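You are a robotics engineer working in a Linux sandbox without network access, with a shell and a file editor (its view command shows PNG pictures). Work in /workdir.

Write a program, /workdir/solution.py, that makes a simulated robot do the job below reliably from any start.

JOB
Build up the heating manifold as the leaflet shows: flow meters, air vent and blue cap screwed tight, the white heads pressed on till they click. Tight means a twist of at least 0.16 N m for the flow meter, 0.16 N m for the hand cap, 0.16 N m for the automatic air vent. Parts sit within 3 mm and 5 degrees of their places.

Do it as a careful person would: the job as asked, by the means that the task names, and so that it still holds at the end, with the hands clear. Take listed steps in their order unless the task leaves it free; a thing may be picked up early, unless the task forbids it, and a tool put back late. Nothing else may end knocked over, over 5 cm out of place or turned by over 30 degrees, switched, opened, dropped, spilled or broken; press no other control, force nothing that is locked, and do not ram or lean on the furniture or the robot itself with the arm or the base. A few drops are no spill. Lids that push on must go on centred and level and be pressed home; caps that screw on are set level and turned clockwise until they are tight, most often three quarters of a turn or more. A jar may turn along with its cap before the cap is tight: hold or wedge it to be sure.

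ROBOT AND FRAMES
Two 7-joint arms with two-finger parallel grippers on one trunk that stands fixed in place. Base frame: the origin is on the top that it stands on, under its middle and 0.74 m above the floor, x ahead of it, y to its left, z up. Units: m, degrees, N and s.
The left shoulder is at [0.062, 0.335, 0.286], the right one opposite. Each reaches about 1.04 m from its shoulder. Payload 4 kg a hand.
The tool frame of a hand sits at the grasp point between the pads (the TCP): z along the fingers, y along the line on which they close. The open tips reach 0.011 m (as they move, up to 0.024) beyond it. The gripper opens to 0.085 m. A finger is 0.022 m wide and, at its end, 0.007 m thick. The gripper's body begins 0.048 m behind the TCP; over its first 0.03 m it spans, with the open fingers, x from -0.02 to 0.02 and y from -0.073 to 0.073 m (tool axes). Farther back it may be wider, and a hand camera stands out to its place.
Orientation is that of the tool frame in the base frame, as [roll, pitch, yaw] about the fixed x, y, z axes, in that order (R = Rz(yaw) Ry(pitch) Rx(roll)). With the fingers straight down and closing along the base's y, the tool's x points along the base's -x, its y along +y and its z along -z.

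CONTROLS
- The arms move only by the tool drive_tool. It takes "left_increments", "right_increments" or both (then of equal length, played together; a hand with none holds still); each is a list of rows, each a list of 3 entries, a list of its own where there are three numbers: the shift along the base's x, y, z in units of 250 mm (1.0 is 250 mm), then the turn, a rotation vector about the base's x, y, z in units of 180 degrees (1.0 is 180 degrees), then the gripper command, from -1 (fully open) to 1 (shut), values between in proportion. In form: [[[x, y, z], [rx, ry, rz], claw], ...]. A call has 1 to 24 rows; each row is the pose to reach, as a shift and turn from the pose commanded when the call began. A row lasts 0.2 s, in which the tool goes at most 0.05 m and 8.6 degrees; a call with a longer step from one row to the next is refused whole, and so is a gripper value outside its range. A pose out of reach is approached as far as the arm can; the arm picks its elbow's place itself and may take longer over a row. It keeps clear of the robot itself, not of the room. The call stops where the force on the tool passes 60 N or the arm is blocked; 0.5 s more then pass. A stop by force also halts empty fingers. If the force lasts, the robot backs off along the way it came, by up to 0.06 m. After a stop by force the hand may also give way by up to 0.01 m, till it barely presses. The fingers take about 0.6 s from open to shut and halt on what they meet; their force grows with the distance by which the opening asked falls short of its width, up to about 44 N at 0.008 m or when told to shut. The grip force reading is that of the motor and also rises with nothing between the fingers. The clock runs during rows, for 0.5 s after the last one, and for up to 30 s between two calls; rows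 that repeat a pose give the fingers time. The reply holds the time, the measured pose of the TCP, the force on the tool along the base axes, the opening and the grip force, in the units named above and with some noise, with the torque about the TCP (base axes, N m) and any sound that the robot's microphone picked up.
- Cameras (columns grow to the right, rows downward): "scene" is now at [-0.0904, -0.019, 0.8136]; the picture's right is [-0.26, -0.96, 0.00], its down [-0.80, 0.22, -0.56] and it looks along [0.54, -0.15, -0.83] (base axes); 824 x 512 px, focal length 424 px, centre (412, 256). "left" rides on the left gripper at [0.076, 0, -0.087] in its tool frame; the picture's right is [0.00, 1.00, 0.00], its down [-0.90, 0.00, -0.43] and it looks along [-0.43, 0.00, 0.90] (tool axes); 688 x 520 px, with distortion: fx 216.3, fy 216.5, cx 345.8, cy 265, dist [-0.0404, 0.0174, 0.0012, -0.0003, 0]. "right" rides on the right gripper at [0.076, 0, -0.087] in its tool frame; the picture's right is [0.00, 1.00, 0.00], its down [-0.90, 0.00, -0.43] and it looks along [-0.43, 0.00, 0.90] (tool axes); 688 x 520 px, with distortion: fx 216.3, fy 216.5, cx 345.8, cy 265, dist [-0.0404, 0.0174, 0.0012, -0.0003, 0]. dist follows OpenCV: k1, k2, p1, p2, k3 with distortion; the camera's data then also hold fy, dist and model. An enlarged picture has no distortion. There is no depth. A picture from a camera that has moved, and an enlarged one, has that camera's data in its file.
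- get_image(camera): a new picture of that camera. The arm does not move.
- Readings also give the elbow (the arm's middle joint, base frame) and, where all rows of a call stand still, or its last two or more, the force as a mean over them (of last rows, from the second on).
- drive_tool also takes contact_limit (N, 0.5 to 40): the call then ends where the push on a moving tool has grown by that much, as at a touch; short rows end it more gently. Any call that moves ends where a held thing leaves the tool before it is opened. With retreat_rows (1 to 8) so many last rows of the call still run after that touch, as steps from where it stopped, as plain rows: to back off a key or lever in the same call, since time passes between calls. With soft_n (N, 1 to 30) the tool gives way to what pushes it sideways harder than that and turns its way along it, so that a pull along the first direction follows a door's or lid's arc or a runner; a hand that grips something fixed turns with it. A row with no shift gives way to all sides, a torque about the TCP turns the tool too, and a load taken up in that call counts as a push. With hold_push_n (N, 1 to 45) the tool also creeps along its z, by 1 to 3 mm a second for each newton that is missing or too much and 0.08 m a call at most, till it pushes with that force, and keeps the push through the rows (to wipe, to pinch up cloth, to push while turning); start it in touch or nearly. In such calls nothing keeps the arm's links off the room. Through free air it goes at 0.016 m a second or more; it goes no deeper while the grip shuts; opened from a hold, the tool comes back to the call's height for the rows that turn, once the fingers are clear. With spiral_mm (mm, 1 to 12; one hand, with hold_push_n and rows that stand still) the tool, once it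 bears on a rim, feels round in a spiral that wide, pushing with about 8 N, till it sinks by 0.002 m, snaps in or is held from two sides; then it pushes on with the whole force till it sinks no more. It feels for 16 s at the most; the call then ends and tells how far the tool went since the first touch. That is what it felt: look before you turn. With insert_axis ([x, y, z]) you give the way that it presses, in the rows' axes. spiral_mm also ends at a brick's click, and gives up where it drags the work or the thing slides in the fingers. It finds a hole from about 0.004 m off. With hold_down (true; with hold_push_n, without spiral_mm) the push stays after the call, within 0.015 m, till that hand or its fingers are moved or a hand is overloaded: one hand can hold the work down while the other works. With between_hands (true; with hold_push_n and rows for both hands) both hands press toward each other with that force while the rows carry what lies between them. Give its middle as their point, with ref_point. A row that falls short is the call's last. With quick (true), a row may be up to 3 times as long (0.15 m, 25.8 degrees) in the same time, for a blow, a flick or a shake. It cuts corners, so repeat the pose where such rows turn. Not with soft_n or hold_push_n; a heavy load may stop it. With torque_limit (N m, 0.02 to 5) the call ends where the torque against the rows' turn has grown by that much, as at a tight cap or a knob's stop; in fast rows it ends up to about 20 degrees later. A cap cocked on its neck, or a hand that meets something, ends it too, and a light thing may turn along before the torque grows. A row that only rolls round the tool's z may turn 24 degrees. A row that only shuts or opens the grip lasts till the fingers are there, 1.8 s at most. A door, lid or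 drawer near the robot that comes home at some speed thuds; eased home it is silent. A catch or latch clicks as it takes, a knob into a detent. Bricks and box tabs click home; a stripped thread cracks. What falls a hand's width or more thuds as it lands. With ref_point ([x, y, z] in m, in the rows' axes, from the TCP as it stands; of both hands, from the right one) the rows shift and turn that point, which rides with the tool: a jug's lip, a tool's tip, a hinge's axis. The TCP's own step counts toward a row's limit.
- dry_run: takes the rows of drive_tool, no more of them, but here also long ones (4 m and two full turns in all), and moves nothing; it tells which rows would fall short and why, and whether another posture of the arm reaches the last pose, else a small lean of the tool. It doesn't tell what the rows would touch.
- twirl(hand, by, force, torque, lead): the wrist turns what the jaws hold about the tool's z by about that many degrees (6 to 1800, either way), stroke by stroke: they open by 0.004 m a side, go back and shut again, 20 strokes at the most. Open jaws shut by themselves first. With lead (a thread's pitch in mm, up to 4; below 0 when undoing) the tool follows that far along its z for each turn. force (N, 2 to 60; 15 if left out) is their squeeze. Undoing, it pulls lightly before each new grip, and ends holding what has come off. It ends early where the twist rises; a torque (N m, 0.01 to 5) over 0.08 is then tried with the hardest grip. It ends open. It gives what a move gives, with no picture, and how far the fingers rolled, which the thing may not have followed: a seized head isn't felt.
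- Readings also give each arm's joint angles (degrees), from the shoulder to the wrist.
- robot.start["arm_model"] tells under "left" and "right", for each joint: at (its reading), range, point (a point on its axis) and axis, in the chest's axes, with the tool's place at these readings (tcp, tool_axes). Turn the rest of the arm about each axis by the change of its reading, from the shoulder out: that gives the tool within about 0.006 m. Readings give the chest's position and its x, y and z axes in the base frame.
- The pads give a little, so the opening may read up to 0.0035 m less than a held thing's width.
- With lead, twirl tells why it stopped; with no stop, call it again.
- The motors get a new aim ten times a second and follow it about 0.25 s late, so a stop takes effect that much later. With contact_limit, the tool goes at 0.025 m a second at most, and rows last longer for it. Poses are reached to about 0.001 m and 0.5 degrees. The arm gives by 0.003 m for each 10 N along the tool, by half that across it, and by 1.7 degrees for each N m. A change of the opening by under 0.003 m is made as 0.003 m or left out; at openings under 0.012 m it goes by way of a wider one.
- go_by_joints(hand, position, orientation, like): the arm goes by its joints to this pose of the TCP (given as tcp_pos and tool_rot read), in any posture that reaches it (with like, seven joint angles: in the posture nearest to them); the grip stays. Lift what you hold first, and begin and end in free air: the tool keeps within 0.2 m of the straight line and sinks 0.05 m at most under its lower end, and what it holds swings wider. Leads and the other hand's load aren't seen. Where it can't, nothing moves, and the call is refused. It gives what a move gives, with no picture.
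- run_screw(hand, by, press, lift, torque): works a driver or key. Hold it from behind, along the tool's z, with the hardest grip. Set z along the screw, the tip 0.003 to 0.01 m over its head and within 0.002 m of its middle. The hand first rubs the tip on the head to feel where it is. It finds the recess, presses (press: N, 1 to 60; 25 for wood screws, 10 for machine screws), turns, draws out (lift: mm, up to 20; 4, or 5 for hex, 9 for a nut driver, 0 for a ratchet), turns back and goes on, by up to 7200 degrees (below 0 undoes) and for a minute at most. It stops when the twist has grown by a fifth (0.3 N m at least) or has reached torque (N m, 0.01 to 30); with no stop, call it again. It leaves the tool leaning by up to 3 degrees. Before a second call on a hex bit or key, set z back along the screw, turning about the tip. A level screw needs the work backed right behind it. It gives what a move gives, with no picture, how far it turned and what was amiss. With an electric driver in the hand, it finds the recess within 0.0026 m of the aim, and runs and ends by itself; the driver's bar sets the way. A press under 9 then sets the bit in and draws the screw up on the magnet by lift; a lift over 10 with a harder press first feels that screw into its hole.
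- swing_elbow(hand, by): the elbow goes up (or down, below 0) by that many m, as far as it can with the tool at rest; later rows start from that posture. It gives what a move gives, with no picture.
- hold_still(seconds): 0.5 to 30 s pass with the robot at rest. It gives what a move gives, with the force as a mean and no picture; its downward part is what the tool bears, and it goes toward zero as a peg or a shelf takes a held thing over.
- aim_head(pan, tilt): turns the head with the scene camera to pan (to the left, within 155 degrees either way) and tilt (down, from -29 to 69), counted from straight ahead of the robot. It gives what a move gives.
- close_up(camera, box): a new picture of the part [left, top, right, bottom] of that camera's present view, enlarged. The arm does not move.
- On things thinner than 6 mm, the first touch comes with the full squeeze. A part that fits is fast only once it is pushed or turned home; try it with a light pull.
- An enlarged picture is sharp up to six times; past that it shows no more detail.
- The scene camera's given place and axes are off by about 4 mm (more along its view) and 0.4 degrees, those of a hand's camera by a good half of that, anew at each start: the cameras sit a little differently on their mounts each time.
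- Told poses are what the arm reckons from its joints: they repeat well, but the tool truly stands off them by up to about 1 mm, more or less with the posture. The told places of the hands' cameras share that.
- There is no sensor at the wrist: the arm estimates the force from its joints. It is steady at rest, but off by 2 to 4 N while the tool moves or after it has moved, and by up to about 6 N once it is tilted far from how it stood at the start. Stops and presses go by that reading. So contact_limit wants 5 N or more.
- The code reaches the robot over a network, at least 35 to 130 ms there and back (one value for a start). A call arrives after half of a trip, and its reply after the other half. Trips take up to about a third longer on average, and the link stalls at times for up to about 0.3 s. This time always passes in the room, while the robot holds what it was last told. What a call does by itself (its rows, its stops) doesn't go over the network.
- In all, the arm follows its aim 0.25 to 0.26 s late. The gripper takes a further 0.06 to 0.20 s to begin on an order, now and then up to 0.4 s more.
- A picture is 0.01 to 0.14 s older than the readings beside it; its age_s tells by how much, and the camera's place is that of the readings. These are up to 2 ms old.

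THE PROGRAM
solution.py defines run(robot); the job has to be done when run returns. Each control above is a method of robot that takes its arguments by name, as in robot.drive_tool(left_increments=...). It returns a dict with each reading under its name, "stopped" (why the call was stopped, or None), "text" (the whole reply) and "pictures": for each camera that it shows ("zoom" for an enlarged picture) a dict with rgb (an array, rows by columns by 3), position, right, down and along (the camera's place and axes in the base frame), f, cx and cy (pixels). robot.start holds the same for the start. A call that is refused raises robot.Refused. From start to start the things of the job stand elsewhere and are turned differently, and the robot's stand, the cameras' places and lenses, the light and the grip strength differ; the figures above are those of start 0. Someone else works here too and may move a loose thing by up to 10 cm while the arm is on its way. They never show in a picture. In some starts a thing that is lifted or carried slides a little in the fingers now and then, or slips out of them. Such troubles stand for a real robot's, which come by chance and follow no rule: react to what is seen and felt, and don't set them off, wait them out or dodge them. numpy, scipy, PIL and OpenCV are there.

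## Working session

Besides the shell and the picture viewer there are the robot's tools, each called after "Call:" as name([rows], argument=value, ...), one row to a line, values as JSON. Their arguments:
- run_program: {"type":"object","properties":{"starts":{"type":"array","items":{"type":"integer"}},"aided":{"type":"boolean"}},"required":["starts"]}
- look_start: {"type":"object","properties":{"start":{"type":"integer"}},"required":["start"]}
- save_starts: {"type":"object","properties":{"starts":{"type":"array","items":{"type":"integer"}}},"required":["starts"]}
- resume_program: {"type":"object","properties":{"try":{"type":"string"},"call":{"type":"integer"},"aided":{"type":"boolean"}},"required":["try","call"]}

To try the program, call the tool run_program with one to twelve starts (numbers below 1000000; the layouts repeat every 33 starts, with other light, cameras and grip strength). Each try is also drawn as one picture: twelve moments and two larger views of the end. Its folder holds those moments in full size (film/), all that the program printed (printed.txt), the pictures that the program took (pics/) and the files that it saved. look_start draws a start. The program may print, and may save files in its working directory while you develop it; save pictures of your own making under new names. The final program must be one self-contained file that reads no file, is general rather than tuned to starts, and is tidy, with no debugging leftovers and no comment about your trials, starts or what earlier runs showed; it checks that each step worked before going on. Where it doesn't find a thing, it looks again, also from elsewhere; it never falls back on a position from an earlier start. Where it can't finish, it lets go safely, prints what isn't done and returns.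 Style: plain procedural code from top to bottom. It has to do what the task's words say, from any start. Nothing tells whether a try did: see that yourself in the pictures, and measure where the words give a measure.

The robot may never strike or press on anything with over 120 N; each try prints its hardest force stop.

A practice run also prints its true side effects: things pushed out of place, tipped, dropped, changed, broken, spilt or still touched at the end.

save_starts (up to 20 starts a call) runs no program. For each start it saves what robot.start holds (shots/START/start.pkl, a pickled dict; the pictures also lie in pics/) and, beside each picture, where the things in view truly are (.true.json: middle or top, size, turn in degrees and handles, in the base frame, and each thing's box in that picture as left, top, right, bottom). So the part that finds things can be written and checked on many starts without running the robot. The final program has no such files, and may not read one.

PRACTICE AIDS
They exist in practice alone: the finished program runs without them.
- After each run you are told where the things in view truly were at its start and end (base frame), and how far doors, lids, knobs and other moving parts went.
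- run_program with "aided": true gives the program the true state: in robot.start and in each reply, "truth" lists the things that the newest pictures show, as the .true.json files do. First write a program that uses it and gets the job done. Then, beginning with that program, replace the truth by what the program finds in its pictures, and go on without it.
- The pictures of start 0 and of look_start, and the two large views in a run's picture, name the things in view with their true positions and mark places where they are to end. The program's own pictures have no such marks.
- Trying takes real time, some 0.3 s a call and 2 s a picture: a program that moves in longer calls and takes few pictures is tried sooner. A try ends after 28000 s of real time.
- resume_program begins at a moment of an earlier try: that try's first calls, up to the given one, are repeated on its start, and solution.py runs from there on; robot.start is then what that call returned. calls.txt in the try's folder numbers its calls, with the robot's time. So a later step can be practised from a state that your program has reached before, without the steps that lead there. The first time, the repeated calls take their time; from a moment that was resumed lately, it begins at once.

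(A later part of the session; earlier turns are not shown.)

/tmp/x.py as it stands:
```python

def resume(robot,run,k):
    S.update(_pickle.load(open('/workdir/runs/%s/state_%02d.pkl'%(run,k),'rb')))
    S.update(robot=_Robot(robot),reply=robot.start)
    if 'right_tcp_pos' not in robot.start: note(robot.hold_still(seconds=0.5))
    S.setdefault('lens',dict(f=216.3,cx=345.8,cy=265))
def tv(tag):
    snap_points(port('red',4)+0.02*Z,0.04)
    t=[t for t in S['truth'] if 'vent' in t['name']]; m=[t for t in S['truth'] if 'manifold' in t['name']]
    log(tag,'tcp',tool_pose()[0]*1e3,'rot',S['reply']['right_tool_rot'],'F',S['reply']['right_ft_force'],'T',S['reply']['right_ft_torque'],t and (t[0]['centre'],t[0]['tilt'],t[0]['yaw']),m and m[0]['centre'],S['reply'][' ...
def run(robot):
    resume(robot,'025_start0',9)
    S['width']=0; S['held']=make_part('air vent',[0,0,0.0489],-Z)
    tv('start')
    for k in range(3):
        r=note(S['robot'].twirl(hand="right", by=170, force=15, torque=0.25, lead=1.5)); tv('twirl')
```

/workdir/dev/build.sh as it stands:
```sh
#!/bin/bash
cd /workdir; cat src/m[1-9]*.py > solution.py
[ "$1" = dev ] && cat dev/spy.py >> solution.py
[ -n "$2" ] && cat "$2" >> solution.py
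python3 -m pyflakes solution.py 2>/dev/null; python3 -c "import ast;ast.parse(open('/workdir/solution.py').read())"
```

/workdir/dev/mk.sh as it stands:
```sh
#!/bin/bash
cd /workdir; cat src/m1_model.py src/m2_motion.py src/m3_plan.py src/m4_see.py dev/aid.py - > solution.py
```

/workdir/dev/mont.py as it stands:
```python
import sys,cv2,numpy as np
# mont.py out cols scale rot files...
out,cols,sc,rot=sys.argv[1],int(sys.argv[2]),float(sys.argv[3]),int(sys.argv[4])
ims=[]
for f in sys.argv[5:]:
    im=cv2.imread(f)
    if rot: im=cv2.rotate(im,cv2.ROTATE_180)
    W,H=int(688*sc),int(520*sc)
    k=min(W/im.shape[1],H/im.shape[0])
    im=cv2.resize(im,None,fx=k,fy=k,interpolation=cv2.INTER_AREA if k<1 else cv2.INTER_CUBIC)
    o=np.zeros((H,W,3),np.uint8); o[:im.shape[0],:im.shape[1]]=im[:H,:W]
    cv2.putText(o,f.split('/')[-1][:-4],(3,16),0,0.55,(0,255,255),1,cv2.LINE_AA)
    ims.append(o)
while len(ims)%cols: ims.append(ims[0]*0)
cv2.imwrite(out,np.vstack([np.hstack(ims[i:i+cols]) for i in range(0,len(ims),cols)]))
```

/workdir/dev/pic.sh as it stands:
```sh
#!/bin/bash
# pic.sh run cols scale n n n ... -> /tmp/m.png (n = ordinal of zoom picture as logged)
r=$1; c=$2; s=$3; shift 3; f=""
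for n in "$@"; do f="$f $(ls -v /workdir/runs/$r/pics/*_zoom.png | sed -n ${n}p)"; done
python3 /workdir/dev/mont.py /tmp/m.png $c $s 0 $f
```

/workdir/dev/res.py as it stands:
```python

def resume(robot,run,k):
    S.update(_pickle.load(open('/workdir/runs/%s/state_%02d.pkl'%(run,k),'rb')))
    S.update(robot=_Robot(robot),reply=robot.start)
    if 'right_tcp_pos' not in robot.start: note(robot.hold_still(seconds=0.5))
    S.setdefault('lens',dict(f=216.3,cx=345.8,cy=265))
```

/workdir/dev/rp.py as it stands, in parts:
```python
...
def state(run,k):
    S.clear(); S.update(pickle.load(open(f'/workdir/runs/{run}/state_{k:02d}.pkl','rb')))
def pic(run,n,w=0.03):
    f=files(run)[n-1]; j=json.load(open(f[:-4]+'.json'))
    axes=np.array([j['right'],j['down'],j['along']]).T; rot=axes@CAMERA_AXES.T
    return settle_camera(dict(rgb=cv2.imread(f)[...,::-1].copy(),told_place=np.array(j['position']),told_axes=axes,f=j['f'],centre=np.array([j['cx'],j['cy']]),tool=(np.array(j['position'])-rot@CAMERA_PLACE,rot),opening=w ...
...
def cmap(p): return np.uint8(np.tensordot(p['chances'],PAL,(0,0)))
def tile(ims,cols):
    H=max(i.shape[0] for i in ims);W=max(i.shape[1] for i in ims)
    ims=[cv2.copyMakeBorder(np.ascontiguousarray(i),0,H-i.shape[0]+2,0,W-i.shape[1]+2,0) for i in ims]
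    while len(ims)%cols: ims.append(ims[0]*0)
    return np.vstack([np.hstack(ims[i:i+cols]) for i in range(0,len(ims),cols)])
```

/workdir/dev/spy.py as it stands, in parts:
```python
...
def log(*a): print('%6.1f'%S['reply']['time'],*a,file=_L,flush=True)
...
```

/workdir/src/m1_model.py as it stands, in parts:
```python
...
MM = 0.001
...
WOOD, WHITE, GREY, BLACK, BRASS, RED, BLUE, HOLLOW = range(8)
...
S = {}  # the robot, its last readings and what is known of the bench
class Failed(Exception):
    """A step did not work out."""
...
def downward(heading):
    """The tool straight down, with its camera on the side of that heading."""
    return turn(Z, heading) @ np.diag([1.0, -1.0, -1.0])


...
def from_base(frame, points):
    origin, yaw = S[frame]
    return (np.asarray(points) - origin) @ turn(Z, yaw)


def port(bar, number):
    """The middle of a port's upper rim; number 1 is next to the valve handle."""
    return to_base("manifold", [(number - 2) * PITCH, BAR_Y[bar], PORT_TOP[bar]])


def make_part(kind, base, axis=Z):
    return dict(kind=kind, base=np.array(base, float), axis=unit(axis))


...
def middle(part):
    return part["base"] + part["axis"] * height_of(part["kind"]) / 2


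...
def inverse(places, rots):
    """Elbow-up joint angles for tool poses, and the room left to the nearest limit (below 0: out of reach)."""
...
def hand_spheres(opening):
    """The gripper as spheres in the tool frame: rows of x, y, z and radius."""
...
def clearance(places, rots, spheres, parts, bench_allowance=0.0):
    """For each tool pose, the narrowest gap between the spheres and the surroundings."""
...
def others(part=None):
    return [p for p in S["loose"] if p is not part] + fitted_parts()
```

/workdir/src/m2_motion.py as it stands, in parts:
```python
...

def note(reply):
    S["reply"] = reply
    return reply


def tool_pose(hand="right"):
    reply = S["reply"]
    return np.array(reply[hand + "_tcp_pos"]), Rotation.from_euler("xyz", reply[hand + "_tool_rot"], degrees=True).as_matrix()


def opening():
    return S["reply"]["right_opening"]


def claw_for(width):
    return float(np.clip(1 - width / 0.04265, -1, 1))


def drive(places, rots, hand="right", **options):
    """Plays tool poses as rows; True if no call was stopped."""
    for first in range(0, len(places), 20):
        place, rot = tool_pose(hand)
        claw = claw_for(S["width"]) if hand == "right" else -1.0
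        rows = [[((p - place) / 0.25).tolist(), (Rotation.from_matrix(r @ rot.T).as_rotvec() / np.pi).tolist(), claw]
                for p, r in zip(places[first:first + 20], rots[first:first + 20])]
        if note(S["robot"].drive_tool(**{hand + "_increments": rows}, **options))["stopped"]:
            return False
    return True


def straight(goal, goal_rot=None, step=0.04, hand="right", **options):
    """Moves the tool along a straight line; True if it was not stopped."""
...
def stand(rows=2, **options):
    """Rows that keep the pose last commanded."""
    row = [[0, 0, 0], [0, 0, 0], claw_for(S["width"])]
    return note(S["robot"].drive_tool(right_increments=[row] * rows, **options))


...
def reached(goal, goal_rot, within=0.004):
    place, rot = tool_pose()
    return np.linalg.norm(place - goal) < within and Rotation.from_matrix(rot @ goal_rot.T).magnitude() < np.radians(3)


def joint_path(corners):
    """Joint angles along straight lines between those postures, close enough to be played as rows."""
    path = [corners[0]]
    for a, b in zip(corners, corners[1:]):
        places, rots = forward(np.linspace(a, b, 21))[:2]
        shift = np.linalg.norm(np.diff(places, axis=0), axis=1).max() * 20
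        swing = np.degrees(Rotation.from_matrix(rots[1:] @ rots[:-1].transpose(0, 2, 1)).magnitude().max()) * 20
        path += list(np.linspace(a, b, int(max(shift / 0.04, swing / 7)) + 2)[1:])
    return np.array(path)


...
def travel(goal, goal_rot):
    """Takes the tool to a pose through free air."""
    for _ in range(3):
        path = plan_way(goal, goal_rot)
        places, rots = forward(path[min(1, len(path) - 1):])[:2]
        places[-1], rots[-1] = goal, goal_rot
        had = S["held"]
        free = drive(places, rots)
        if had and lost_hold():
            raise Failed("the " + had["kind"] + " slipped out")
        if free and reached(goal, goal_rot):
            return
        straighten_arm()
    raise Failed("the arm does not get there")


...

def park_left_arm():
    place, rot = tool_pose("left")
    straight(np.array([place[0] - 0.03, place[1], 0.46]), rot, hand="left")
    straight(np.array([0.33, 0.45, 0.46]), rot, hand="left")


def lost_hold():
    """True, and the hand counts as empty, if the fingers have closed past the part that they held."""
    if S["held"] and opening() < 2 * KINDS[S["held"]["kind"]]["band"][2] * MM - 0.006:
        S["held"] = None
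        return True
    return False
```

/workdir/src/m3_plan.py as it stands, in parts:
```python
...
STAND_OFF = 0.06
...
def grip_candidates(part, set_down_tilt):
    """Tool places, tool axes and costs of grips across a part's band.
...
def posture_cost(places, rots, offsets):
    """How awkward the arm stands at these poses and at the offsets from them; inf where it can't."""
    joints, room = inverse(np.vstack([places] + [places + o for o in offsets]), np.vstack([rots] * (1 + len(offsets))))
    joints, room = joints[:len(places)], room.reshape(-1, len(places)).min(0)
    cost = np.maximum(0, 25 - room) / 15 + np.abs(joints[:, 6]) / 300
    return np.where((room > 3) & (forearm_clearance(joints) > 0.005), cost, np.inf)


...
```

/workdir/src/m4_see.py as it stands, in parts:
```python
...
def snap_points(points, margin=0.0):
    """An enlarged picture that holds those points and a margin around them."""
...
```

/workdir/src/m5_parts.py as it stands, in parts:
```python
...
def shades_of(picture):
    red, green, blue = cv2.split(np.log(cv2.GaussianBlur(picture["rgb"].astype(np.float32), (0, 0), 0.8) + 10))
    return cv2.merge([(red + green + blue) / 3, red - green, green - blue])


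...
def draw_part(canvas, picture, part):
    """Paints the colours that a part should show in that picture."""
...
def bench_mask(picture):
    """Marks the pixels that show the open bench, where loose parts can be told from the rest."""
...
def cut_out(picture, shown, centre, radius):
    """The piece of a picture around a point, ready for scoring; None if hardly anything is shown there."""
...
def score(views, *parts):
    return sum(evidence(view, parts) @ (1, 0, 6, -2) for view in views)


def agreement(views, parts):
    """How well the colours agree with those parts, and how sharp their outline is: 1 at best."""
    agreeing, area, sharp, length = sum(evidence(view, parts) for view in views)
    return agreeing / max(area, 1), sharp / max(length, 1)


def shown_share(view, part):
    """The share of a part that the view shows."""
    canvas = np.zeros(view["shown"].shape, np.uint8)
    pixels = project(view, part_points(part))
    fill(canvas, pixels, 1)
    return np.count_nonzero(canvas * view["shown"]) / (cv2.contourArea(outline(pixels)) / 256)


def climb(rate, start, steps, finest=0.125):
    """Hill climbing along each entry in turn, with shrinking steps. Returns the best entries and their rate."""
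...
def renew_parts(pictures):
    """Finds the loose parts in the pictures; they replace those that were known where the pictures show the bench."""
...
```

Call:
resume_program(try="025_start0", call=340, aided=true)

```text
start 0: the program ran to its end; ended at 921 s after 7 calls; force stops 0; side effects: none; picture: runs/029_start0/film.png
truly, at the start (base frame, m): heating manifold middle [0.524, -0.12, 0.053], turned 0.0 degrees; seat bush middle [0.683, -0.244, 0.009], turned 21.0 degrees; lock ring middle [0.301, -0.26, 0.006], turned 93.0 degrees; valve insert middle [0.319, -0.208, 0.011], turned -141.0 degrees; seat bush middle [0.333, -0.17, 0.009], turned 144.0 degrees; lock ring middle [0.364, -0.316, 0.006], turned 46.0 degrees; valve insert middle [0.443, -0.349, 0.011], turned 58.0 degrees; seat bush middle [0.726, -0.36, 0.009], turned -56.0 degrees; lock ring middle [0.551, -0.234, 0.006], turned 4.0 degrees; valve insert middle [0.729, -0.297, 0.011], turned -27.0 degrees; dial thermometer middle [0.787, -0.206, 0.013], turned -10.0 degrees; flow meter middle [0.479, -0.264, 0.013], turned 131.0 degrees; flow meter middle [0.272, -0.104, 0.013], turned -146.0 degrees; flow meter middle [0.568, -0.341, 0.013], turned 7.0 degrees; actuator head middle [0.399, -0.241, 0.019], turned 69.0 degrees; actuator head middle [0.722, -0.112, 0.019], turned 48.0 degrees
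truly, at the end (base frame, m): heating manifold middle [0.524, -0.121, 0.053], turned 0.0 degrees; lock ring middle [0.576, -0.081, 0.123], turned 79.0 degrees; valve insert middle [0.319, -0.208, 0.011], turned -141.0 degrees; lock ring middle [0.518, -0.081, 0.123], turned 50.0 degrees; valve insert middle [0.443, -0.349, 0.011], turned 58.0 degrees; lock ring middle [0.461, -0.081, 0.123], turned 0.0 degrees; valve insert middle [0.729, -0.297, 0.011], turned -27.0 degrees; dial thermometer middle [0.787, -0.206, 0.013], turned -10.0 degrees; flow meter middle [0.518, -0.081, 0.126], turned -75.0 degrees; flow meter middle [0.46, -0.081, 0.126], turned 118.0 degrees; flow meter middle [0.576, -0.081, 0.126], turned -60.0 degrees; actuator head middle [0.399, -0.241, 0.019], turned 69.0 degrees; actuator head middle [0.722, -0.112, 0.019], turned 48.0 degrees; hand cap middle [0.703, -0.195, 0.014], turned 128.0 degrees; automatic air vent middle [0.634, -0.081, 0.131], turned 74.0 degrees; heating manifold leaflet middle [0.522, 0.069, 0.203], turned 0.0 degrees
```

```bash
cd /workdir; cut -c8-460 runs/029_start0/log.txt; dev/pic.sh 029_start0 4 0.5 1 2 3 4
```

```text
start tcp [634.7 -80.3 157.7] rot [179.9, -0.2, 9.7] F [1.7, 0.7, 6.6] T [-0.16, 0.22, 0.04] ([0.634, -0.081, 0.133], 0, -136.0) [0.524, -0.121, 0.053] None
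   #2 twirl {'by': 170, 'force': 15, 'torque': 0.25, 'lead': 1.5} [631.6 -80.1 151.8] F [0.3, -0.3, -0.2] w 0.0504 None ['fingers rolled: 170.0', 'strokes: 2']
twirl tcp [631.6 -80.1 151.8] rot [179.9, 0.1, -160.5] F [0.3, -0.3, -0.2] T [-0.26, 0.28, -0.19] ([0.634, -0.081, 0.133], 0, 54.0) [0.524, -0.121, 0.053] None
   #4 twirl {'by': 170, 'force': 15, 'torque': 0.25, 'lead': 1.5} [635.5 -79.3 151.4] F [-0.1, 0.4, 0.1] w 0.0504 None ['fingers rolled: 170.0', 'strokes: 2']
twirl tcp [635.5 -79.3 151.4] rot [-179.7, 0.1, -150.4] F [-0.1, 0.4, 0.1] T [-0.22, 0.11, 0.03] ([0.634, -0.081, 0.132], 0, -116.0) [0.524, -0.121, 0.053] None
   #6 twirl {'by': 170, 'force': 15, 'torque': 0.25, 'lead': 1.5} [633.2 -80.8 151.9] F [0.8, 0.8, 0.3] w 0.0504 None ['fingers rolled: 170.0', 'strokes: 3']
twirl tcp [633.2 -80.8 151.9] rot [-179.8, -0.2, -140.6] F [0.8, 0.8, 0.3] T [-0.19, 0.09, -0.12] ([0.634, -0.081, 0.131], 0, 74.0) [0.524, -0.121, 0.053] None
```

```bash
cd /workdir && grep -B12 -A3 "slipped out" runs/025_start5/log.txt | cut -c1-260; grep -h -i "slip\|left the\|leaves" runs/0[01]*/printed.txt runs/0[01]*/log.txt 2>/dev/null | cut -c1-220 | sort | uniq | head
```

```text
 362.6 port red 2 origin [ 518.1 -120.1    0. ] truth-est [-0.1  0.1  0. ]
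 366.1 look meter@[-297.  132.] t101 -> meter@[-297.  132.] t101 q0.90 s0.66 truth-est [ 0.5 -0.5 -0. ] tilt 101/101 pic 36
 366.1 grip then 0 cost 3.1 margin 11.4 gap 7 lean 41 call 149
 371.6    #152 drive_tool {'contact_limit': 12} [ 553.2 -257.    27.7] F [1.8, -1.9, 1.8] w 0.0437 None []
 377.8 picked True w 0.0301
 385.5    #157 drive_tool {'contact_limit': 7} [ 528.9 -283.    35.6] F [0.3, -1.6, 0.8] w 0.0301 None []
 386.9    #158 drive_tool {'contact_limit': 6} [ 528.2 -282.9   23. ] F [0.7, -3.2, 1.7] w 0.0301 touch []
 392.0 set meter@[-323.  120.] t0
 397.8 look meter@[-323.  120.] t0 -> meter@[-324.  121.] t0 q0.92 s0.76 truth-est [ 0.7 -0.3  0. ] tilt 0/0 pic 38
 397.8 grip then None cost 0.0 margin 12.6 gap 7 lean 0 call 163
 400.9    #166 drive_tool {'contact_limit': 12} [ 524.9 -268.4   26.9] F [-0.9, 0.3, 1.2] w 0.0444 None []
 405.2    #168 drive_tool {} [ 525.2 -269.1   52.6] F [-1.3, -2.4, 1.2] w 0.0161 stopped in row 2 (right hand): the held thing left the tool; the commanded pose is now the measured one []
 406.4 FAILED the flow meter slipped out call 168
 425.0 survey 13 head@[-134.  130.] t0; head@[-220.  117.] t90; thermometer@[-107.  197.] t0; meter@[-322.  122.] t0; vent@[-44.  59.] t90; ring@[-495.  169.] t0; cap@[-124.  283.] t0; ring@[-559.  122.] t0; meter@[-579.  243.] t101; ring@[-505.  306.] t0; ins
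 454.7 port red 2 origin [ 517.6 -120.4    0. ] truth-est [0.4 0.4 0. ]
 457.8 look meter@[-322.  122.] t0 -> meter@[-322.  122.] t0 q0.92 s0.77 truth-est [0.2 0.1 0. ] tilt 0/0 pic 49
    raise Failed("the " + had["kind"] + " slipped out")
<run_path>.Failed: the actuator head slipped out
<run_path>.Failed: the flow meter slipped out
```

```bash
cd /workdir && cat dev/res.py > /tmp/x.py; cat >> /tmp/x.py <<'E'
def tv(tag):
    snap_points(port('red',4)+0.02*Z,0.04)
    t=[t for t in S['truth'] if 'vent' in t['name']]; m=[t for t in S['truth'] if 'manifold' in t['name']]
    log(tag,'tcp',tool_pose()[0]*1e3,'F',S['reply']['right_ft_force'],t and (t[0]['centre'],t[0]['tilt'],t[0]['yaw']),m and m[0]['centre'],S['reply']['stopped'])
def run(robot):
    global _FLAGS; _FLAGS=''
    resume(robot,'025_start0',9)
    S['width']=0; S['held']=make_part('air vent',[0,0,0.0489],-Z)
    P=port('red',4); rot=tool_pose()[1]; rot=downward(np.degrees(np.arctan2(*rot[1::-1,0])))
    at=lambda h,d=(0,0): P+[d[0]*MM,d[1]*MM,0.0489+h*MM]
    for d in ((0,0),(2,0),(0,-3),(-2,2),(0,0)):
        straight(at(20,d),rot); straight(at(12,d),rot)
        straight(at(-6,d),rot,step=0.003,contact_limit=7); tv('touch %s'%(d,))
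        stand(4,hold_push_n=10,spiral_mm=4); tv('  spiral')
        straight(at(20,d),rot); tv('  up')
    straight(at(-6,d),rot,step=0.003,contact_limit=7); tv('touch %s'%(d,))
    stand(4,hold_push_n=10,spiral_mm=4); tv('  spiral')
    rows=[[[0,0,0],[0,0,-20*(i+1)/180],1] for i in range(8)]
    note(S['robot'].drive_tool(right_increments=rows,hold_push_n=10)); tv('turned')
    for i in range(6):
        note(S['robot'].drive_tool(right_increments=[[[0,0,0.002/0.25],[0,0,0],1]]*3)); log('pull',tool_pose()[0]*1e3,S['reply']['right_ft_force'])
        if S['reply']['right_ft_force'][2]<-10: break
    tv('pulled')
E
dev/build.sh dev /tmp/x.py
```

```text
(no output)
```

Call:
resume_program(try="025_start0", call=337, aided=true)

```text
start 0: the program ran to its end; ended at 964 s after 53 calls; force stops 0; side effects: floor vent is still touched; picture: runs/030_start0/film.png
truly, at the start (base frame, m): heating manifold middle [0.524, -0.12, 0.053], turned 0.0 degrees; seat bush middle [0.683, -0.244, 0.009], turned 21.0 degrees; lock ring middle [0.301, -0.26, 0.006], turned 93.0 degrees; valve insert middle [0.319, -0.208, 0.011], turned -141.0 degrees; seat bush middle [0.333, -0.17, 0.009], turned 144.0 degrees; lock ring middle [0.364, -0.316, 0.006], turned 46.0 degrees; valve insert middle [0.443, -0.349, 0.011], turned 58.0 degrees; seat bush middle [0.726, -0.36, 0.009], turned -56.0 degrees; lock ring middle [0.551, -0.234, 0.006], turned 4.0 degrees; valve insert middle [0.729, -0.297, 0.011], turned -27.0 degrees; dial thermometer middle [0.787, -0.206, 0.013], turned -10.0 degrees; flow meter middle [0.479, -0.264, 0.013], turned 131.0 degrees; flow meter middle [0.272, -0.104, 0.013], turned -146.0 degrees; flow meter middle [0.568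, -0.341, 0.013], turned 7.0 degrees; actuator head middle [0.399, -0.241, 0.019], turned 69.0 degrees; actuator head middle [0.722, -0.112, 0.019], turned 48.0 degrees
truly, at the end (base frame, m): heating manifold middle [0.524, -0.13, 0.053], turned -4.0 degrees; lock ring middle [0.577, -0.093, 0.123], turned 74.0 degrees; valve insert middle [0.319, -0.208, 0.011], turned -141.0 degrees; lock ring middle [0.521, -0.089, 0.123], turned 40.0 degrees; lock ring middle [0.463, -0.086, 0.123], turned -6.0 degrees; valve insert middle [0.729, -0.297, 0.011], turned -27.0 degrees; dial thermometer middle [0.787, -0.206, 0.013], turned -10.0 degrees; flow meter middle [0.52, -0.089, 0.126], turned -79.0 degrees; flow meter middle [0.462, -0.086, 0.126], turned 115.0 degrees; flow meter middle [0.578, -0.093, 0.126], turned -64.0 degrees; actuator head middle [0.399, -0.241, 0.019], turned 69.0 degrees; actuator head middle [0.722, -0.112, 0.019], turned 48.0 degrees; hand cap middle [0.703, -0.195, 0.014], turned 128.0 degrees; automatic air vent middle [0.636, -0.097, 0.133], turned 63.0 degrees; heating manifold leaflet middle [0.522, 0.069, 0.203], turned 0.0 degrees; electric cross screwdriver middle [0.293, 0.491, 0.159], turned 180.0 degrees
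```

```bash
cd /workdir; cut -c1-330 runs/030_start0/log.txt
```

```text
 869.4 touch (0, 0) tcp [634.9 -80.3 154.2] F [3.3, 0.9, -2.0] ([0.635, -0.081, 0.133], 0, -133.0) [0.525, -0.121, 0.053] stopped in row 6 (right hand): the force on the tool changed by as much as was asked; the commanded pose now lies on the row's line, as far along as the tool got
 869.4    #5 drive_tool {'hold_push_n': 10, 'spiral_mm': 4} [634.2 -70.9 154.1] F [2.1, -0.2, 5.7] w 0.0336 None ['the right tool went since the first touch: [-0.0007, 0.0093, -0.0001]']
 876.6   spiral tcp [634.2 -70.9 154.1] F [2.1, -0.2, 5.7] ([0.634, -0.072, 0.133], 0, -134.0) [0.526, -0.116, 0.053] None
 877.5   up tcp [631.6 -83.3 161.4] F [0.3, 0.3, -7.5] ([0.634, -0.082, 0.148], 2, -134.0) [0.522, -0.123, 0.053] None
 880.8 touch (2, 0) tcp [636.7 -81.  156.9] F [0.6, 0.2, 1.5] ([0.637, -0.082, 0.136], 1, -134.0) [0.522, -0.123, 0.053] stopped in row 6 (right hand): the force on the tool changed by as much as was asked; the commanded pose now lies on the row's line, as far along as the tool got
 880.8    #13 drive_tool {'hold_push_n': 10, 'spiral_mm': 4} [632.8 -83.2 154.6] F [1.1, -0.1, 0.8] w 0.0332 stopped in row 4 (right hand): it sank and bears again, or is held from two sides; the commanded pose is now the measured one ['the right tool went since the first touch: [-0.0039, -0.0021, -0.0022]']
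 891.5   spiral tcp [632.8 -83.2 154.6] F [1.1, -0.1, 0.8] ([0.632, -0.084, 0.133], 0, -136.0) [0.522, -0.123, 0.053] stopped in row 4 (right hand): it sank and bears again, or is held from two sides; the commanded pose is now the measured one
 892.4   up tcp [638.6 -80.2 182.4] F [1.8, 0.0, 1.8] ([0.637, -0.082, 0.157], 2, -135.0) [0.523, -0.122, 0.053] None
 896.0 touch (0, -3) tcp [633.3 -83.3 156. ] F [1.4, 2.0, -0.5] ([0.633, -0.084, 0.134], 1, -135.0) [0.523, -0.123, 0.053] stopped in row 7 (right hand): the force on the tool changed by as much as was asked; the commanded pose now lies on the row's line, as far along as the tool got
 896.0    #21 drive_tool {'hold_push_n': 10, 'spiral_mm': 4} [633.3 -83.4 155. ] F [-0.2, 1.9, 1.0] w 0.0332 stopped in row 4 (right hand): it sank and bears again, or is held from two sides; the commanded pose is now the measured one ['the right tool went since the first touch: [-0.0006, 0.0, 0.0]']
 901.7   spiral tcp [633.3 -83.4 155. ] F [-0.2, 1.9, 1.0] ([0.633, -0.084, 0.133], 0, -136.0) [0.523, -0.123, 0.053] stopped in row 4 (right hand): it sank and bears again, or is held from two sides; the commanded pose is now the measured one
 902.5   up tcp [635.7 -83.9 180.6] F [1.8, 0.5, 1.9] ([0.634, -0.085, 0.155], 2, -136.0) [0.523, -0.124, 0.053] None
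 906.1 touch (-2, 2) tcp [632.7 -79.1 157.8] F [0.9, 1.0, 1.8] ([0.632, -0.08, 0.136], 2, -136.0) [0.523, -0.124, 0.053] stopped in row 7 (right hand): the force on the tool changed by as much as was asked; the commanded pose now lies on the row's line, as far along as the tool got
 906.1    #29 drive_tool {'hold_push_n': 10, 'spiral_mm': 4} [633.7 -84.8 155.2] F [0.6, -0.1, 0.8] w 0.0332 stopped in row 4 (right hand): it sank and bears again, or is held from two sides; the commanded pose is now the measured one ['the right tool went since the first touch: [0.0009, -0.0058, -0.0025]']
 918.2   spiral tcp [633.7 -84.8 155.2] F [0.6, -0.1, 0.8] ([0.634, -0.085, 0.133], 0, -136.0) [0.523, -0.124, 0.053] stopped in row 4 (right hand): it sank and bears again, or is held from two sides; the commanded pose is now the measured one
 919.1   up tcp [633.9 -77.5 181.4] F [0.1, 0.5, 1.6] ([0.633, -0.079, 0.158], 2, -136.0) [0.522, -0.121, 0.053] None
 922.5 touch (0, 0) tcp [634.2 -80.6 158.1] F [1.4, 0.9, 0.9] ([0.634, -0.081, 0.136], 2, -136.0) [0.522, -0.121, 0.053] stopped in row 6 (right hand): the force on the tool changed by as much as was asked; the commanded pose now lies on the row's line, as far along as the tool got
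 922.5    #37 drive_tool {'hold_push_n': 10, 'spiral_mm': 4} [631.4 -79.  155.4] F [2.3, 1.1, 1.5] w 0.0332 stopped in row 4 (right hand): it sank and bears again, or is held from two sides; the commanded pose is now the measured one ['the right tool went since the first touch: [-0.0026, 0.0013, -0.0028]']
 931.8   spiral tcp [631.4 -79.  155.4] F [2.3, 1.1, 1.5] ([0.631, -0.08, 0.133], 0, -136.0) [0.522, -0.121, 0.053] stopped in row 4 (right hand): it sank and bears again, or is held from two sides; the commanded pose is now the measured one
 932.6   up tcp [635.8 -80.5 181. ] F [1.6, 0.4, 2.5] ([0.635, -0.082, 0.155], 2, -136.0) [0.522, -0.122, 0.053] None
 935.3 touch (0, 0) tcp [632.8 -81.2 155.4] F [1.7, -1.0, 1.2] ([0.632, -0.082, 0.133], 0, -136.0) [0.522, -0.122, 0.053] stopped in row 10 (right hand): the force on the tool changed by as much as was asked; the commanded pose now lies on the row's line, as far along as the tool got
 935.3    #43 drive_tool {'hold_push_n': 10, 'spiral_mm': 4} [636.2 -96.1 155.5] F [1.0, -0.2, 8.6] w 0.0332 None ['the right tool went since the first touch: [0.0036, -0.0148, -0.0003]']
 952.1   spiral tcp [636.2 -96.1 155.5] F [1.0, -0.2, 8.6] ([0.636, -0.097, 0.133], 0, -137.0) [0.524, -0.13, 0.053] None
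 956.9 turned tcp [634.8 -96.9 154.6] F [-0.4, -1.5, 8.9] ([0.636, -0.097, 0.133], 0, 63.0) [0.524, -0.13, 0.053] None
 958.1 pull [634.8 -96.9 154.6] [0.5, -1.4, 6.2]
 959.2 pull [634.8 -96.9 154.6] [1.7, -1.4, 3.4]
 960.6 pull [634.8 -96.9 154.6] [2.5, -1.1, 0.6]
 961.7 pull [634.8 -96.9 154.6] [3.5, -0.8, -2.3]
 962.9 pull [634.8 -96.9 154.6] [4.6, -0.6, -5.4]
 964.0 pull [634.8 -96.9 154.6] [5.6, -0.2, -8.2]
 964.0 pulled tcp [634.8 -96.9 154.6] F [5.6, -0.2, -8.2] ([0.636, -0.097, 0.133], 0, 63.0) [0.524, -0.13, 0.053] None
```

```bash
cd /workdir
cat > /tmp/a.py <<'E'
exec(open('/workdir/dev/rp.py').read())
state('025_start1',15)
for p in S['loose']: print(p['kind'],from_base('bench',middle(p))*1e3,p['axis'])
p=[p for p in S['loose'] if 'head' in p['kind']][0]
for tilt in (0,90):
    c,pl,r=grip_candidates(p,tilt); m=clearance(pl,r,hand_spheres(0.04),others(p),0.008); pc=posture_cost(pl,r,[-STAND_OFF*r[:,:,2]])
    j,room=inverse(pl,r)
    print(tilt,len(c),(m>MM).sum(),np.isfinite(pc).sum(),((m>MM)&np.isfinite(pc)).sum())
    for i in np.argsort(-m)[:6]: print(r[i][:,2],'m',m[i]*1e3,'room',room[i],j[i])
print(S['arm']['range'],S['arm']['axis'][6],S['arm']['axes'][:,2])
E
python3 /tmp/a.py; grep "look head" runs/025_start1/log.txt | tail -2;  g(){ ls -v runs/$1/pics/*_zoom.png | sed -n ${2}p; }; n=$(grep "look head" runs/025_start1/log.txt | tail -1 | sed 's/.*pic //'); python3 dev/mont.py /tmp/m.png 1 0.8 0 $(g 025_start1 $n)
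```

```text
thermometer [-90.85 330.    15.5 ] [0. 0. 1.]
actuator head [-28.54 159.98  19.  ] [0.01 1.   0.  ]
0 466 0 46 0
[ 0.38 -0.35 -0.86] m -6.491630554199219 room 32.094018890983136 [18.44 69.37  0.   47.09 34.3  52.77 47.94]
[ 0.44 -0.65 -0.62] m -6.495234489440918 room 22.357461351522048 [26.69 79.71  0.   37.36 57.02 68.03 23.64]
[ 0.44 -0.65 -0.62] m -6.495234489440918 room 18.636810425863928 [  26.69   79.71    0.     37.36   57.02   68.03 -156.36]
[ 0.3  -0.65 -0.7 ] m -6.55914306640625 room 0.4402456192390716 [  24.91   85.99    0.     15.44   46.18   81.89 -132.79]
[ 0.3  -0.65 -0.7 ] m -6.55914306640625 room 0.4402456192390716 [24.91 85.99  0.   15.44 46.18 81.89 47.21]
[ 0.5  -0.51 -0.7 ] m -6.5988006591796875 room 38.728207817238285 [23.93 70.91  0.   53.73 57.05 52.62 19.92]
90 1824 0 576 0
[ 0.41 -0.01 -0.91] m -5.297969818115235 room 28.901336139798715 [   8.47   62.15    0.     60.41    6.71   33.9  -104.01]
[ 0.41 -0.01 -0.91] m -5.297969818115235 room 29.306631506874012 [   9.35   62.37    0.     59.87    7.27   34.31 -105.26]
[ 0.41 -0.01 -0.91] m -5.297969818115235 room 29.099335709902007 [ 8.91 62.26  0.   60.14  6.99 34.1  75.36]
[ 0.41 -0.01 -0.91] m -5.297969818115235 room 29.099335709902007 [   8.91   62.26    0.     60.14    6.99   34.1  -104.64]
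[ 0.41 -0.01 -0.91] m -5.297969818115235 room 28.901336139798715 [ 8.47 62.15  0.   60.41  6.71 33.9  75.99]
[ 0.41 -0.01 -0.91] m -5.297969818115235 room 29.306631506874012 [ 9.35 62.37  0.   59.87  7.27 34.31 74.74]
[[-175.  175.]
 [-126.  126.]
 [-175.  175.]
 [   2.  145.]
 [-175.  175.]
 [-117.  117.]
 [-175.  175.]] [-0. -0.  1.] [ 0.  0. -1.]
1391.4 look head@[-27. 159.] t90 -> head@[-27. 159.] t90 q0.95 s0.81 truth-est [ 0.2 -0.1  0. ] tilt 90/90 pic 134
1422.2 look head@[-27. 159.] t90 -> head@[-26. 160.] t90 q0.96 s0.80 truth-est [-0.3 -0.1  0. ] tilt 90/90 pic 144
```

View /tmp/m.png

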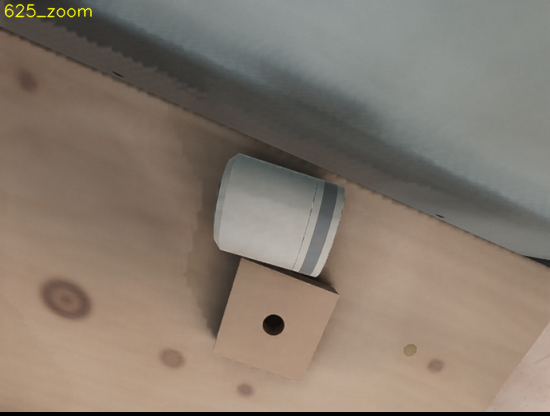

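```bash
cd /workdir && python3 - <<'E'
import re
def sub(f,a,b,cnt=1):
    s=open(f).read(); assert a in s,(f,a); open(f,'w').write(s.replace(a,b) if cnt==0 else s.replace(a,b,cnt))
f='src/m2_motion.py'
sub(f,'''def note(reply):
    S["reply"] = reply
    return reply
''','''def note(reply, aim=None):
    """Keeps the readings and the pose last commanded, from which the next rows count.

    That pose is the aim of the move, drawn toward the measured pose; it is the measured one where they are far apart.
    """
    S["reply"] = reply
    place, rot = S["aim"] = tool_pose()
    if aim and reached(*aim, within=0.0015, turned=1.0):
        swing = Rotation.from_matrix(rot @ aim[1].T).as_rotvec()
        S["aim"] = aim[0] + 0.25 * (place - aim[0]), Rotation.from_rotvec(0.25 * swing).as_matrix() @ aim[1]
    return reply
''')
s=open(f).read()
a=s.index('def drive('); b=s.index('def joint_path')
s=s[:a]+'''def reached(goal, goal_rot, within=0.004, turned=3.0):
    place, rot = tool_pose()
    return np.linalg.norm(place - goal) < within and Rotation.from_matrix(rot @ goal_rot.T).magnitude() < np.radians(turned)


def rows_for(start, places, rots, claw):
    return [[((p - start[0]) / 0.25).tolist(), (Rotation.from_matrix(r @ start[1].T).as_rotvec() / np.pi).tolist(), claw]
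            for p, r in zip(places, rots)]


def line(start, goal, goal_rot, step):
    """Tool places and tool axes along a straight line."""
    swing = Rotation.from_matrix(goal_rot @ start[1].T).as_rotvec()
    count = int(max(np.linalg.norm(goal - start[0]) / step, np.degrees(np.linalg.norm(swing)) / 7)) + 1
    share = np.arange(1, count + 1)[:, None] / count
    return start[0] + share * (goal - start[0]), Rotation.from_rotvec(share * swing).as_matrix() @ start[1]


def drive(places, rots, **options):
    """Plays tool poses as rows; True if no call was stopped."""
    for first in range(0, len(places), 24):
        some = places[first:first + 24], rots[first:first + 24]
        reply = S["robot"].drive_tool(right_increments=rows_for(S["aim"], *some, claw_for(S["width"])), **options)
        if note(reply, (some[0][-1], some[1][-1]))["stopped"]:
            return False
    return True


def straight(goal, goal_rot=None, step=0.04, **options):
    """Moves the tool along a straight line; True if it was not stopped."""
    return drive(*line(S["aim"], goal, S["aim"][1] if goal_rot is None else goal_rot, step), **options)


def withdraw(shift):
    """Moves the tool by that shift, and makes up for what is lost where it has been pressing on something."""
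    goal, rot = tool_pose()[0] + shift, S["aim"][1]
    for _ in range(3):
        if not straight(goal, rot, step=0.02) or reached(goal, rot, within=0.002):
            return


def stand(rows=2, **options):
    """Rows that keep the pose last commanded; True if they were not stopped."""
    return drive([S["aim"][0]] * rows, [S["aim"][1]] * rows, **options)


def set_opening(width):
    S["width"] = width
    stand()


'''+s[b:]
a=s.index('def park_left_arm')
s=s[:a]+'''def park_left_arm():
    rot = tool_pose("left")[1]
    for goal in ([tool_pose("left")[0][0] - 0.03, tool_pose("left")[0][1], 0.46], [0.33, 0.45, 0.46]):
        start = tool_pose("left")
        note(S["robot"].drive_tool(left_increments=rows_for(start, *line(start, np.array(goal), rot, 0.04), -1.0)))


def check_hold():
    """Fails, and the hand counts as empty, if the fingers have closed past the part that they held."""
    held = S["held"]
    if held and (opening() < held["width"] - 0.005 or "left the tool" in (S["reply"]["stopped"] or "")):
        S["held"] = None
        raise Failed("the " + held["kind"] + " slipped out")
'''
s=s.replace('''        had = S["held"]
        free = drive(places, rots)
        if had and lost_hold():
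            raise Failed("the " + had["kind"] + " slipped out")
        if free and reached(goal, goal_rot):
            return
''','''        free = drive(places, rots)
        check_hold()
        if free and reached(goal, goal_rot):
            return
''')
open(f,'w').write(s)
E
grep -n "read_colours\|\"wood\"" src/*.py
```

```text
src/m5_parts.py:36:def read_colours(picture, wood):
src/m5_parts.py:40:    if "wood" not in S:
src/m5_parts.py:41:        S["wood"] = np.median(samples, 0)
src/m5_parts.py:42:    samples = samples[np.abs(samples - S["wood"])[:, 1:].max(1) < 0.06]
src/m5_parts.py:43:    shades -= np.median(samples, 0) if len(samples) > 300 else S["wood"]
src/m5_parts.py:303:        read_colours(picture, picture["bench"])
src/m6_find.py:91:    read_colours(picture, shown)
src/m7_job.py:54:            read_colours(picture, free_of_hand(picture))
src/m7_job.py:85:    view = cut_out(read_colours(picture, shown), shown, middle(part), 0.042)
src/m7_job.py:102:        read_colours(picture, np.zeros(picture["rgb"].shape[:2], bool))
src/m7_job.py:112:    read_colours(picture, np.zeros(picture["rgb"].shape[:2], bool))
```

```bash
cd /workdir && cat > /tmp/a.py <<'E'
exec(open('/workdir/dev/rp.py').read())
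for s in (0,1,2,4,5,6):
    run='025_start%d'%s; state(run,0); out=[]
    for n in list(range(1,36)):
        p=pic(run,n); m=bench_mask(p)
        out.append(np.r_[np.median(shades_of(p)[m],0) if m.sum()>3000 else [np.nan]*3,m.mean()])
    out=np.array(out); print(s,S['wood'],'first',out[0],'\n   pct',np.nanpercentile(out[out[:,3]>0.1],[0,10,50,90,100],axis=0).T[:3].round(2).tolist())
    print('   ports',out[out[:,3]<0.3][:6].round(2).tolist())
E
python3 /tmp/a.py
```

```text
0 [5.09 0.14 0.1 ] first [4.97 0.17 0.14 0.24] 
   pct [[4.57, 4.63, 4.98, 5.19, 5.24], [0.13, 0.14, 0.18, 0.19, 0.2], [0.12, 0.12, 0.14, 0.15, 0.16]]
   ports [[4.97, 0.17, 0.14, 0.24], [4.99, 0.17, 0.14, 0.22], [4.92, 0.17, 0.13, 0.22]]
1 [5.06 0.11 0.08] first [5.04 0.14 0.14 0.24] 
   pct [[4.44, 4.64, 5.04, 5.23, 5.28], [0.11, 0.12, 0.14, 0.16, 0.17], [0.12, 0.12, 0.13, 0.14, 0.15]]
   ports [[5.04, 0.14, 0.14, 0.24], [4.96, 0.14, 0.13, 0.25], [4.97, 0.14, 0.14, 0.21], [5.02, 0.13, 0.13, 0.29]]
2 [4.83 0.1  0.1 ] first [4.64 0.19 0.17 0.19] 
   pct [[4.36, 4.43, 4.79, 4.98, 5.06], [0.16, 0.17, 0.19, 0.2, 0.21], [0.13, 0.15, 0.18, 0.19, 0.21]]
   ports [[4.64, 0.19, 0.17, 0.19], [4.86, 0.19, 0.18, 0.28]]
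4 [4.98 0.13 0.12] first [4.88 0.2  0.19 0.23] 
   pct [[4.24, 4.54, 4.88, 5.07, 5.18], [0.18, 0.19, 0.21, 0.22, 0.22], [0.13, 0.16, 0.19, 0.21, 0.21]]
   ports [[4.88, 0.2, 0.19, 0.23], [4.93, 0.19, 0.18, 0.27]]
5 [4.81 0.16 0.12] first [4.65 0.19 0.15 0.24] 
   pct [[4.09, 4.24, 4.6, 4.88, 4.93], [0.16, 0.17, 0.19, 0.21, 0.22], [0.11, 0.13, 0.16, 0.17, 0.17]]
   ports [[4.65, 0.19, 0.15, 0.24], [4.63, 0.19, 0.16, 0.25], [4.54, 0.18, 0.15, 0.24]]
6 [5.04 0.12 0.08] first [4.93 0.15 0.12 0.24] 
   pct [[4.35, 4.48, 4.93, 5.08, 5.12], [0.12, 0.13, 0.15, 0.17, 0.18], [0.09, 0.1, 0.11, 0.13, 0.15]]
   ports [[4.93, 0.15, 0.12, 0.24], [4.98, 0.15, 0.11, 0.28], [4.77, 0.18, 0.15, 0.3], [4.85, 0.15, 0.11, 0.25]]
```

```bash
cd /workdir && python3 - <<'E'
def sub(f,a,b):
    s=open(f).read(); assert a in s,(f,a); open(f,'w').write(s.replace(a,b,1))
f='src/m5_parts.py'
sub(f,'''def read_colours(picture, wood):
    """Adds to the picture how likely each colour is at each pixel. wood marks pixels that are mostly bare wood."""
    shades = shades_of(picture)
    samples = shades[wood][::7]
    if "wood" not in S:
        S["wood"] = np.median(samples, 0)
    samples = samples[np.abs(samples - S["wood"])[:, 1:].max(1) < 0.06]
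    shades -= np.median(samples, 0) if len(samples) > 300 else S["wood"]
    chances = np.zeros((HOLLOW,) + wood.shape, np.float32)
''','''def learn_wood(picture, mask):
    """Takes the usual shade of the marked pixels for that of the bench's wood."""
    S["wood"] = np.median(shades_of(picture)[mask], 0)


def read_colours(picture, wood=None):
    """Adds to the picture how likely each colour is at each pixel. wood marks pixels that are mostly bare wood."""
    shades = shades_of(picture)
    samples = np.zeros((0, 3)) if wood is None else shades[wood][::7]
    samples = samples[np.abs(samples - S["wood"])[:, 1:].max(1) < 0.06]
    shades -= np.median(samples, 0) if len(samples) > 300 else S["wood"]
    chances = np.zeros((HOLLOW,) + shades.shape[:2], np.float32)
''')
E
cat > /tmp/a.py <<'E'
exec(open('/workdir/dev/rp.py').read())
def relearn(run):
    d=S['done']; S['done']=[]; p=pic(run,1); learn_wood(p,bench_mask(p)); S['done']=d
ims=[]
for run,k,n in [('025_start2',4,77),('025_start2',4,138),('025_start4',2,40),('025_start6',14,90)]:
    state(run,k); relearn(run); p=pic(run,n); S['loose']=[]; renew_parts([p])
    print(run,[(q['kind'],(from_base('bench',middle(q))*1e3).round()[:2],round(q['quality'],2),round(q['sharp'],2)) for q in S['loose']])
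part=S['loose'][0]
p=pic(run,91,0.0515); shown=bench_mask(p); view=cut_out(read_colours(p,shown),shown,middle(part),0.042); print(shown_share(view,part))
sh=lambda s: dict(part,base=part['base']+[s[0],s[1],0])
s=climb(lambda s:score([view],sh(s)),np.zeros(2),[0.0016]*2,0.2)[0]; print(s*1e3,agreement([view],[sh(s)]),agreement([view],[part]))
c=np.zeros(shown.shape,np.uint8); draw_part(c,p,part); im=p['rgb'][...,::-1].copy(); cv2.drawContours(im,cv2.findContours(c,0,1)[0],-1,(0,255,0),1)
cv2.imwrite('/tmp/m.png',tile([im,np.uint8(cmap(p)*(0.5+0.5*shown[...,None]))],2))
E
python3 /tmp/a.py
```

```text
025_start2 [('actuator head', array([-293.,  157.]), np.float64(0.81), np.float64(0.68)), ('flow meter', array([-309.,   74.]), np.float64(0.93), np.float64(0.65)), ('flow meter', array([-208.,   93.]), np.float64(0.92), np.float64(0.7)), ('valve insert', array([-461.,   92.]), np.float64(0.83), np.float64(0.77))]
025_start2 [('actuator head', array([-293.,  157.]), np.float64(0.94), np.float64(0.76)), ('flow meter', array([-308.,   90.]), np.float64(0.94), np.float64(0.78))]
025_start4 [('air vent', array([-194.,  133.]), np.float64(0.95), np.float64(0.73)), ('valve insert', array([-125.,  119.]), np.float64(0.8), np.float64(0.79)), ('seat bush', array([-119.,   35.]), np.float64(0.9), np.float64(0.87))]
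025_start6 [('actuator head', array([-341.,  121.]), np.float64(0.98), np.float64(0.76)), ('thermometer', array([-267.,   58.]), np.float64(0.75), np.float64(0.56))]
0.659677244330721
[ 0.  -0.8] (np.float64(0.03641960492490134), np.float64(0.5056615687216585)) (np.float64(0.045318863802488916), np.float64(0.38813245508906635))
```

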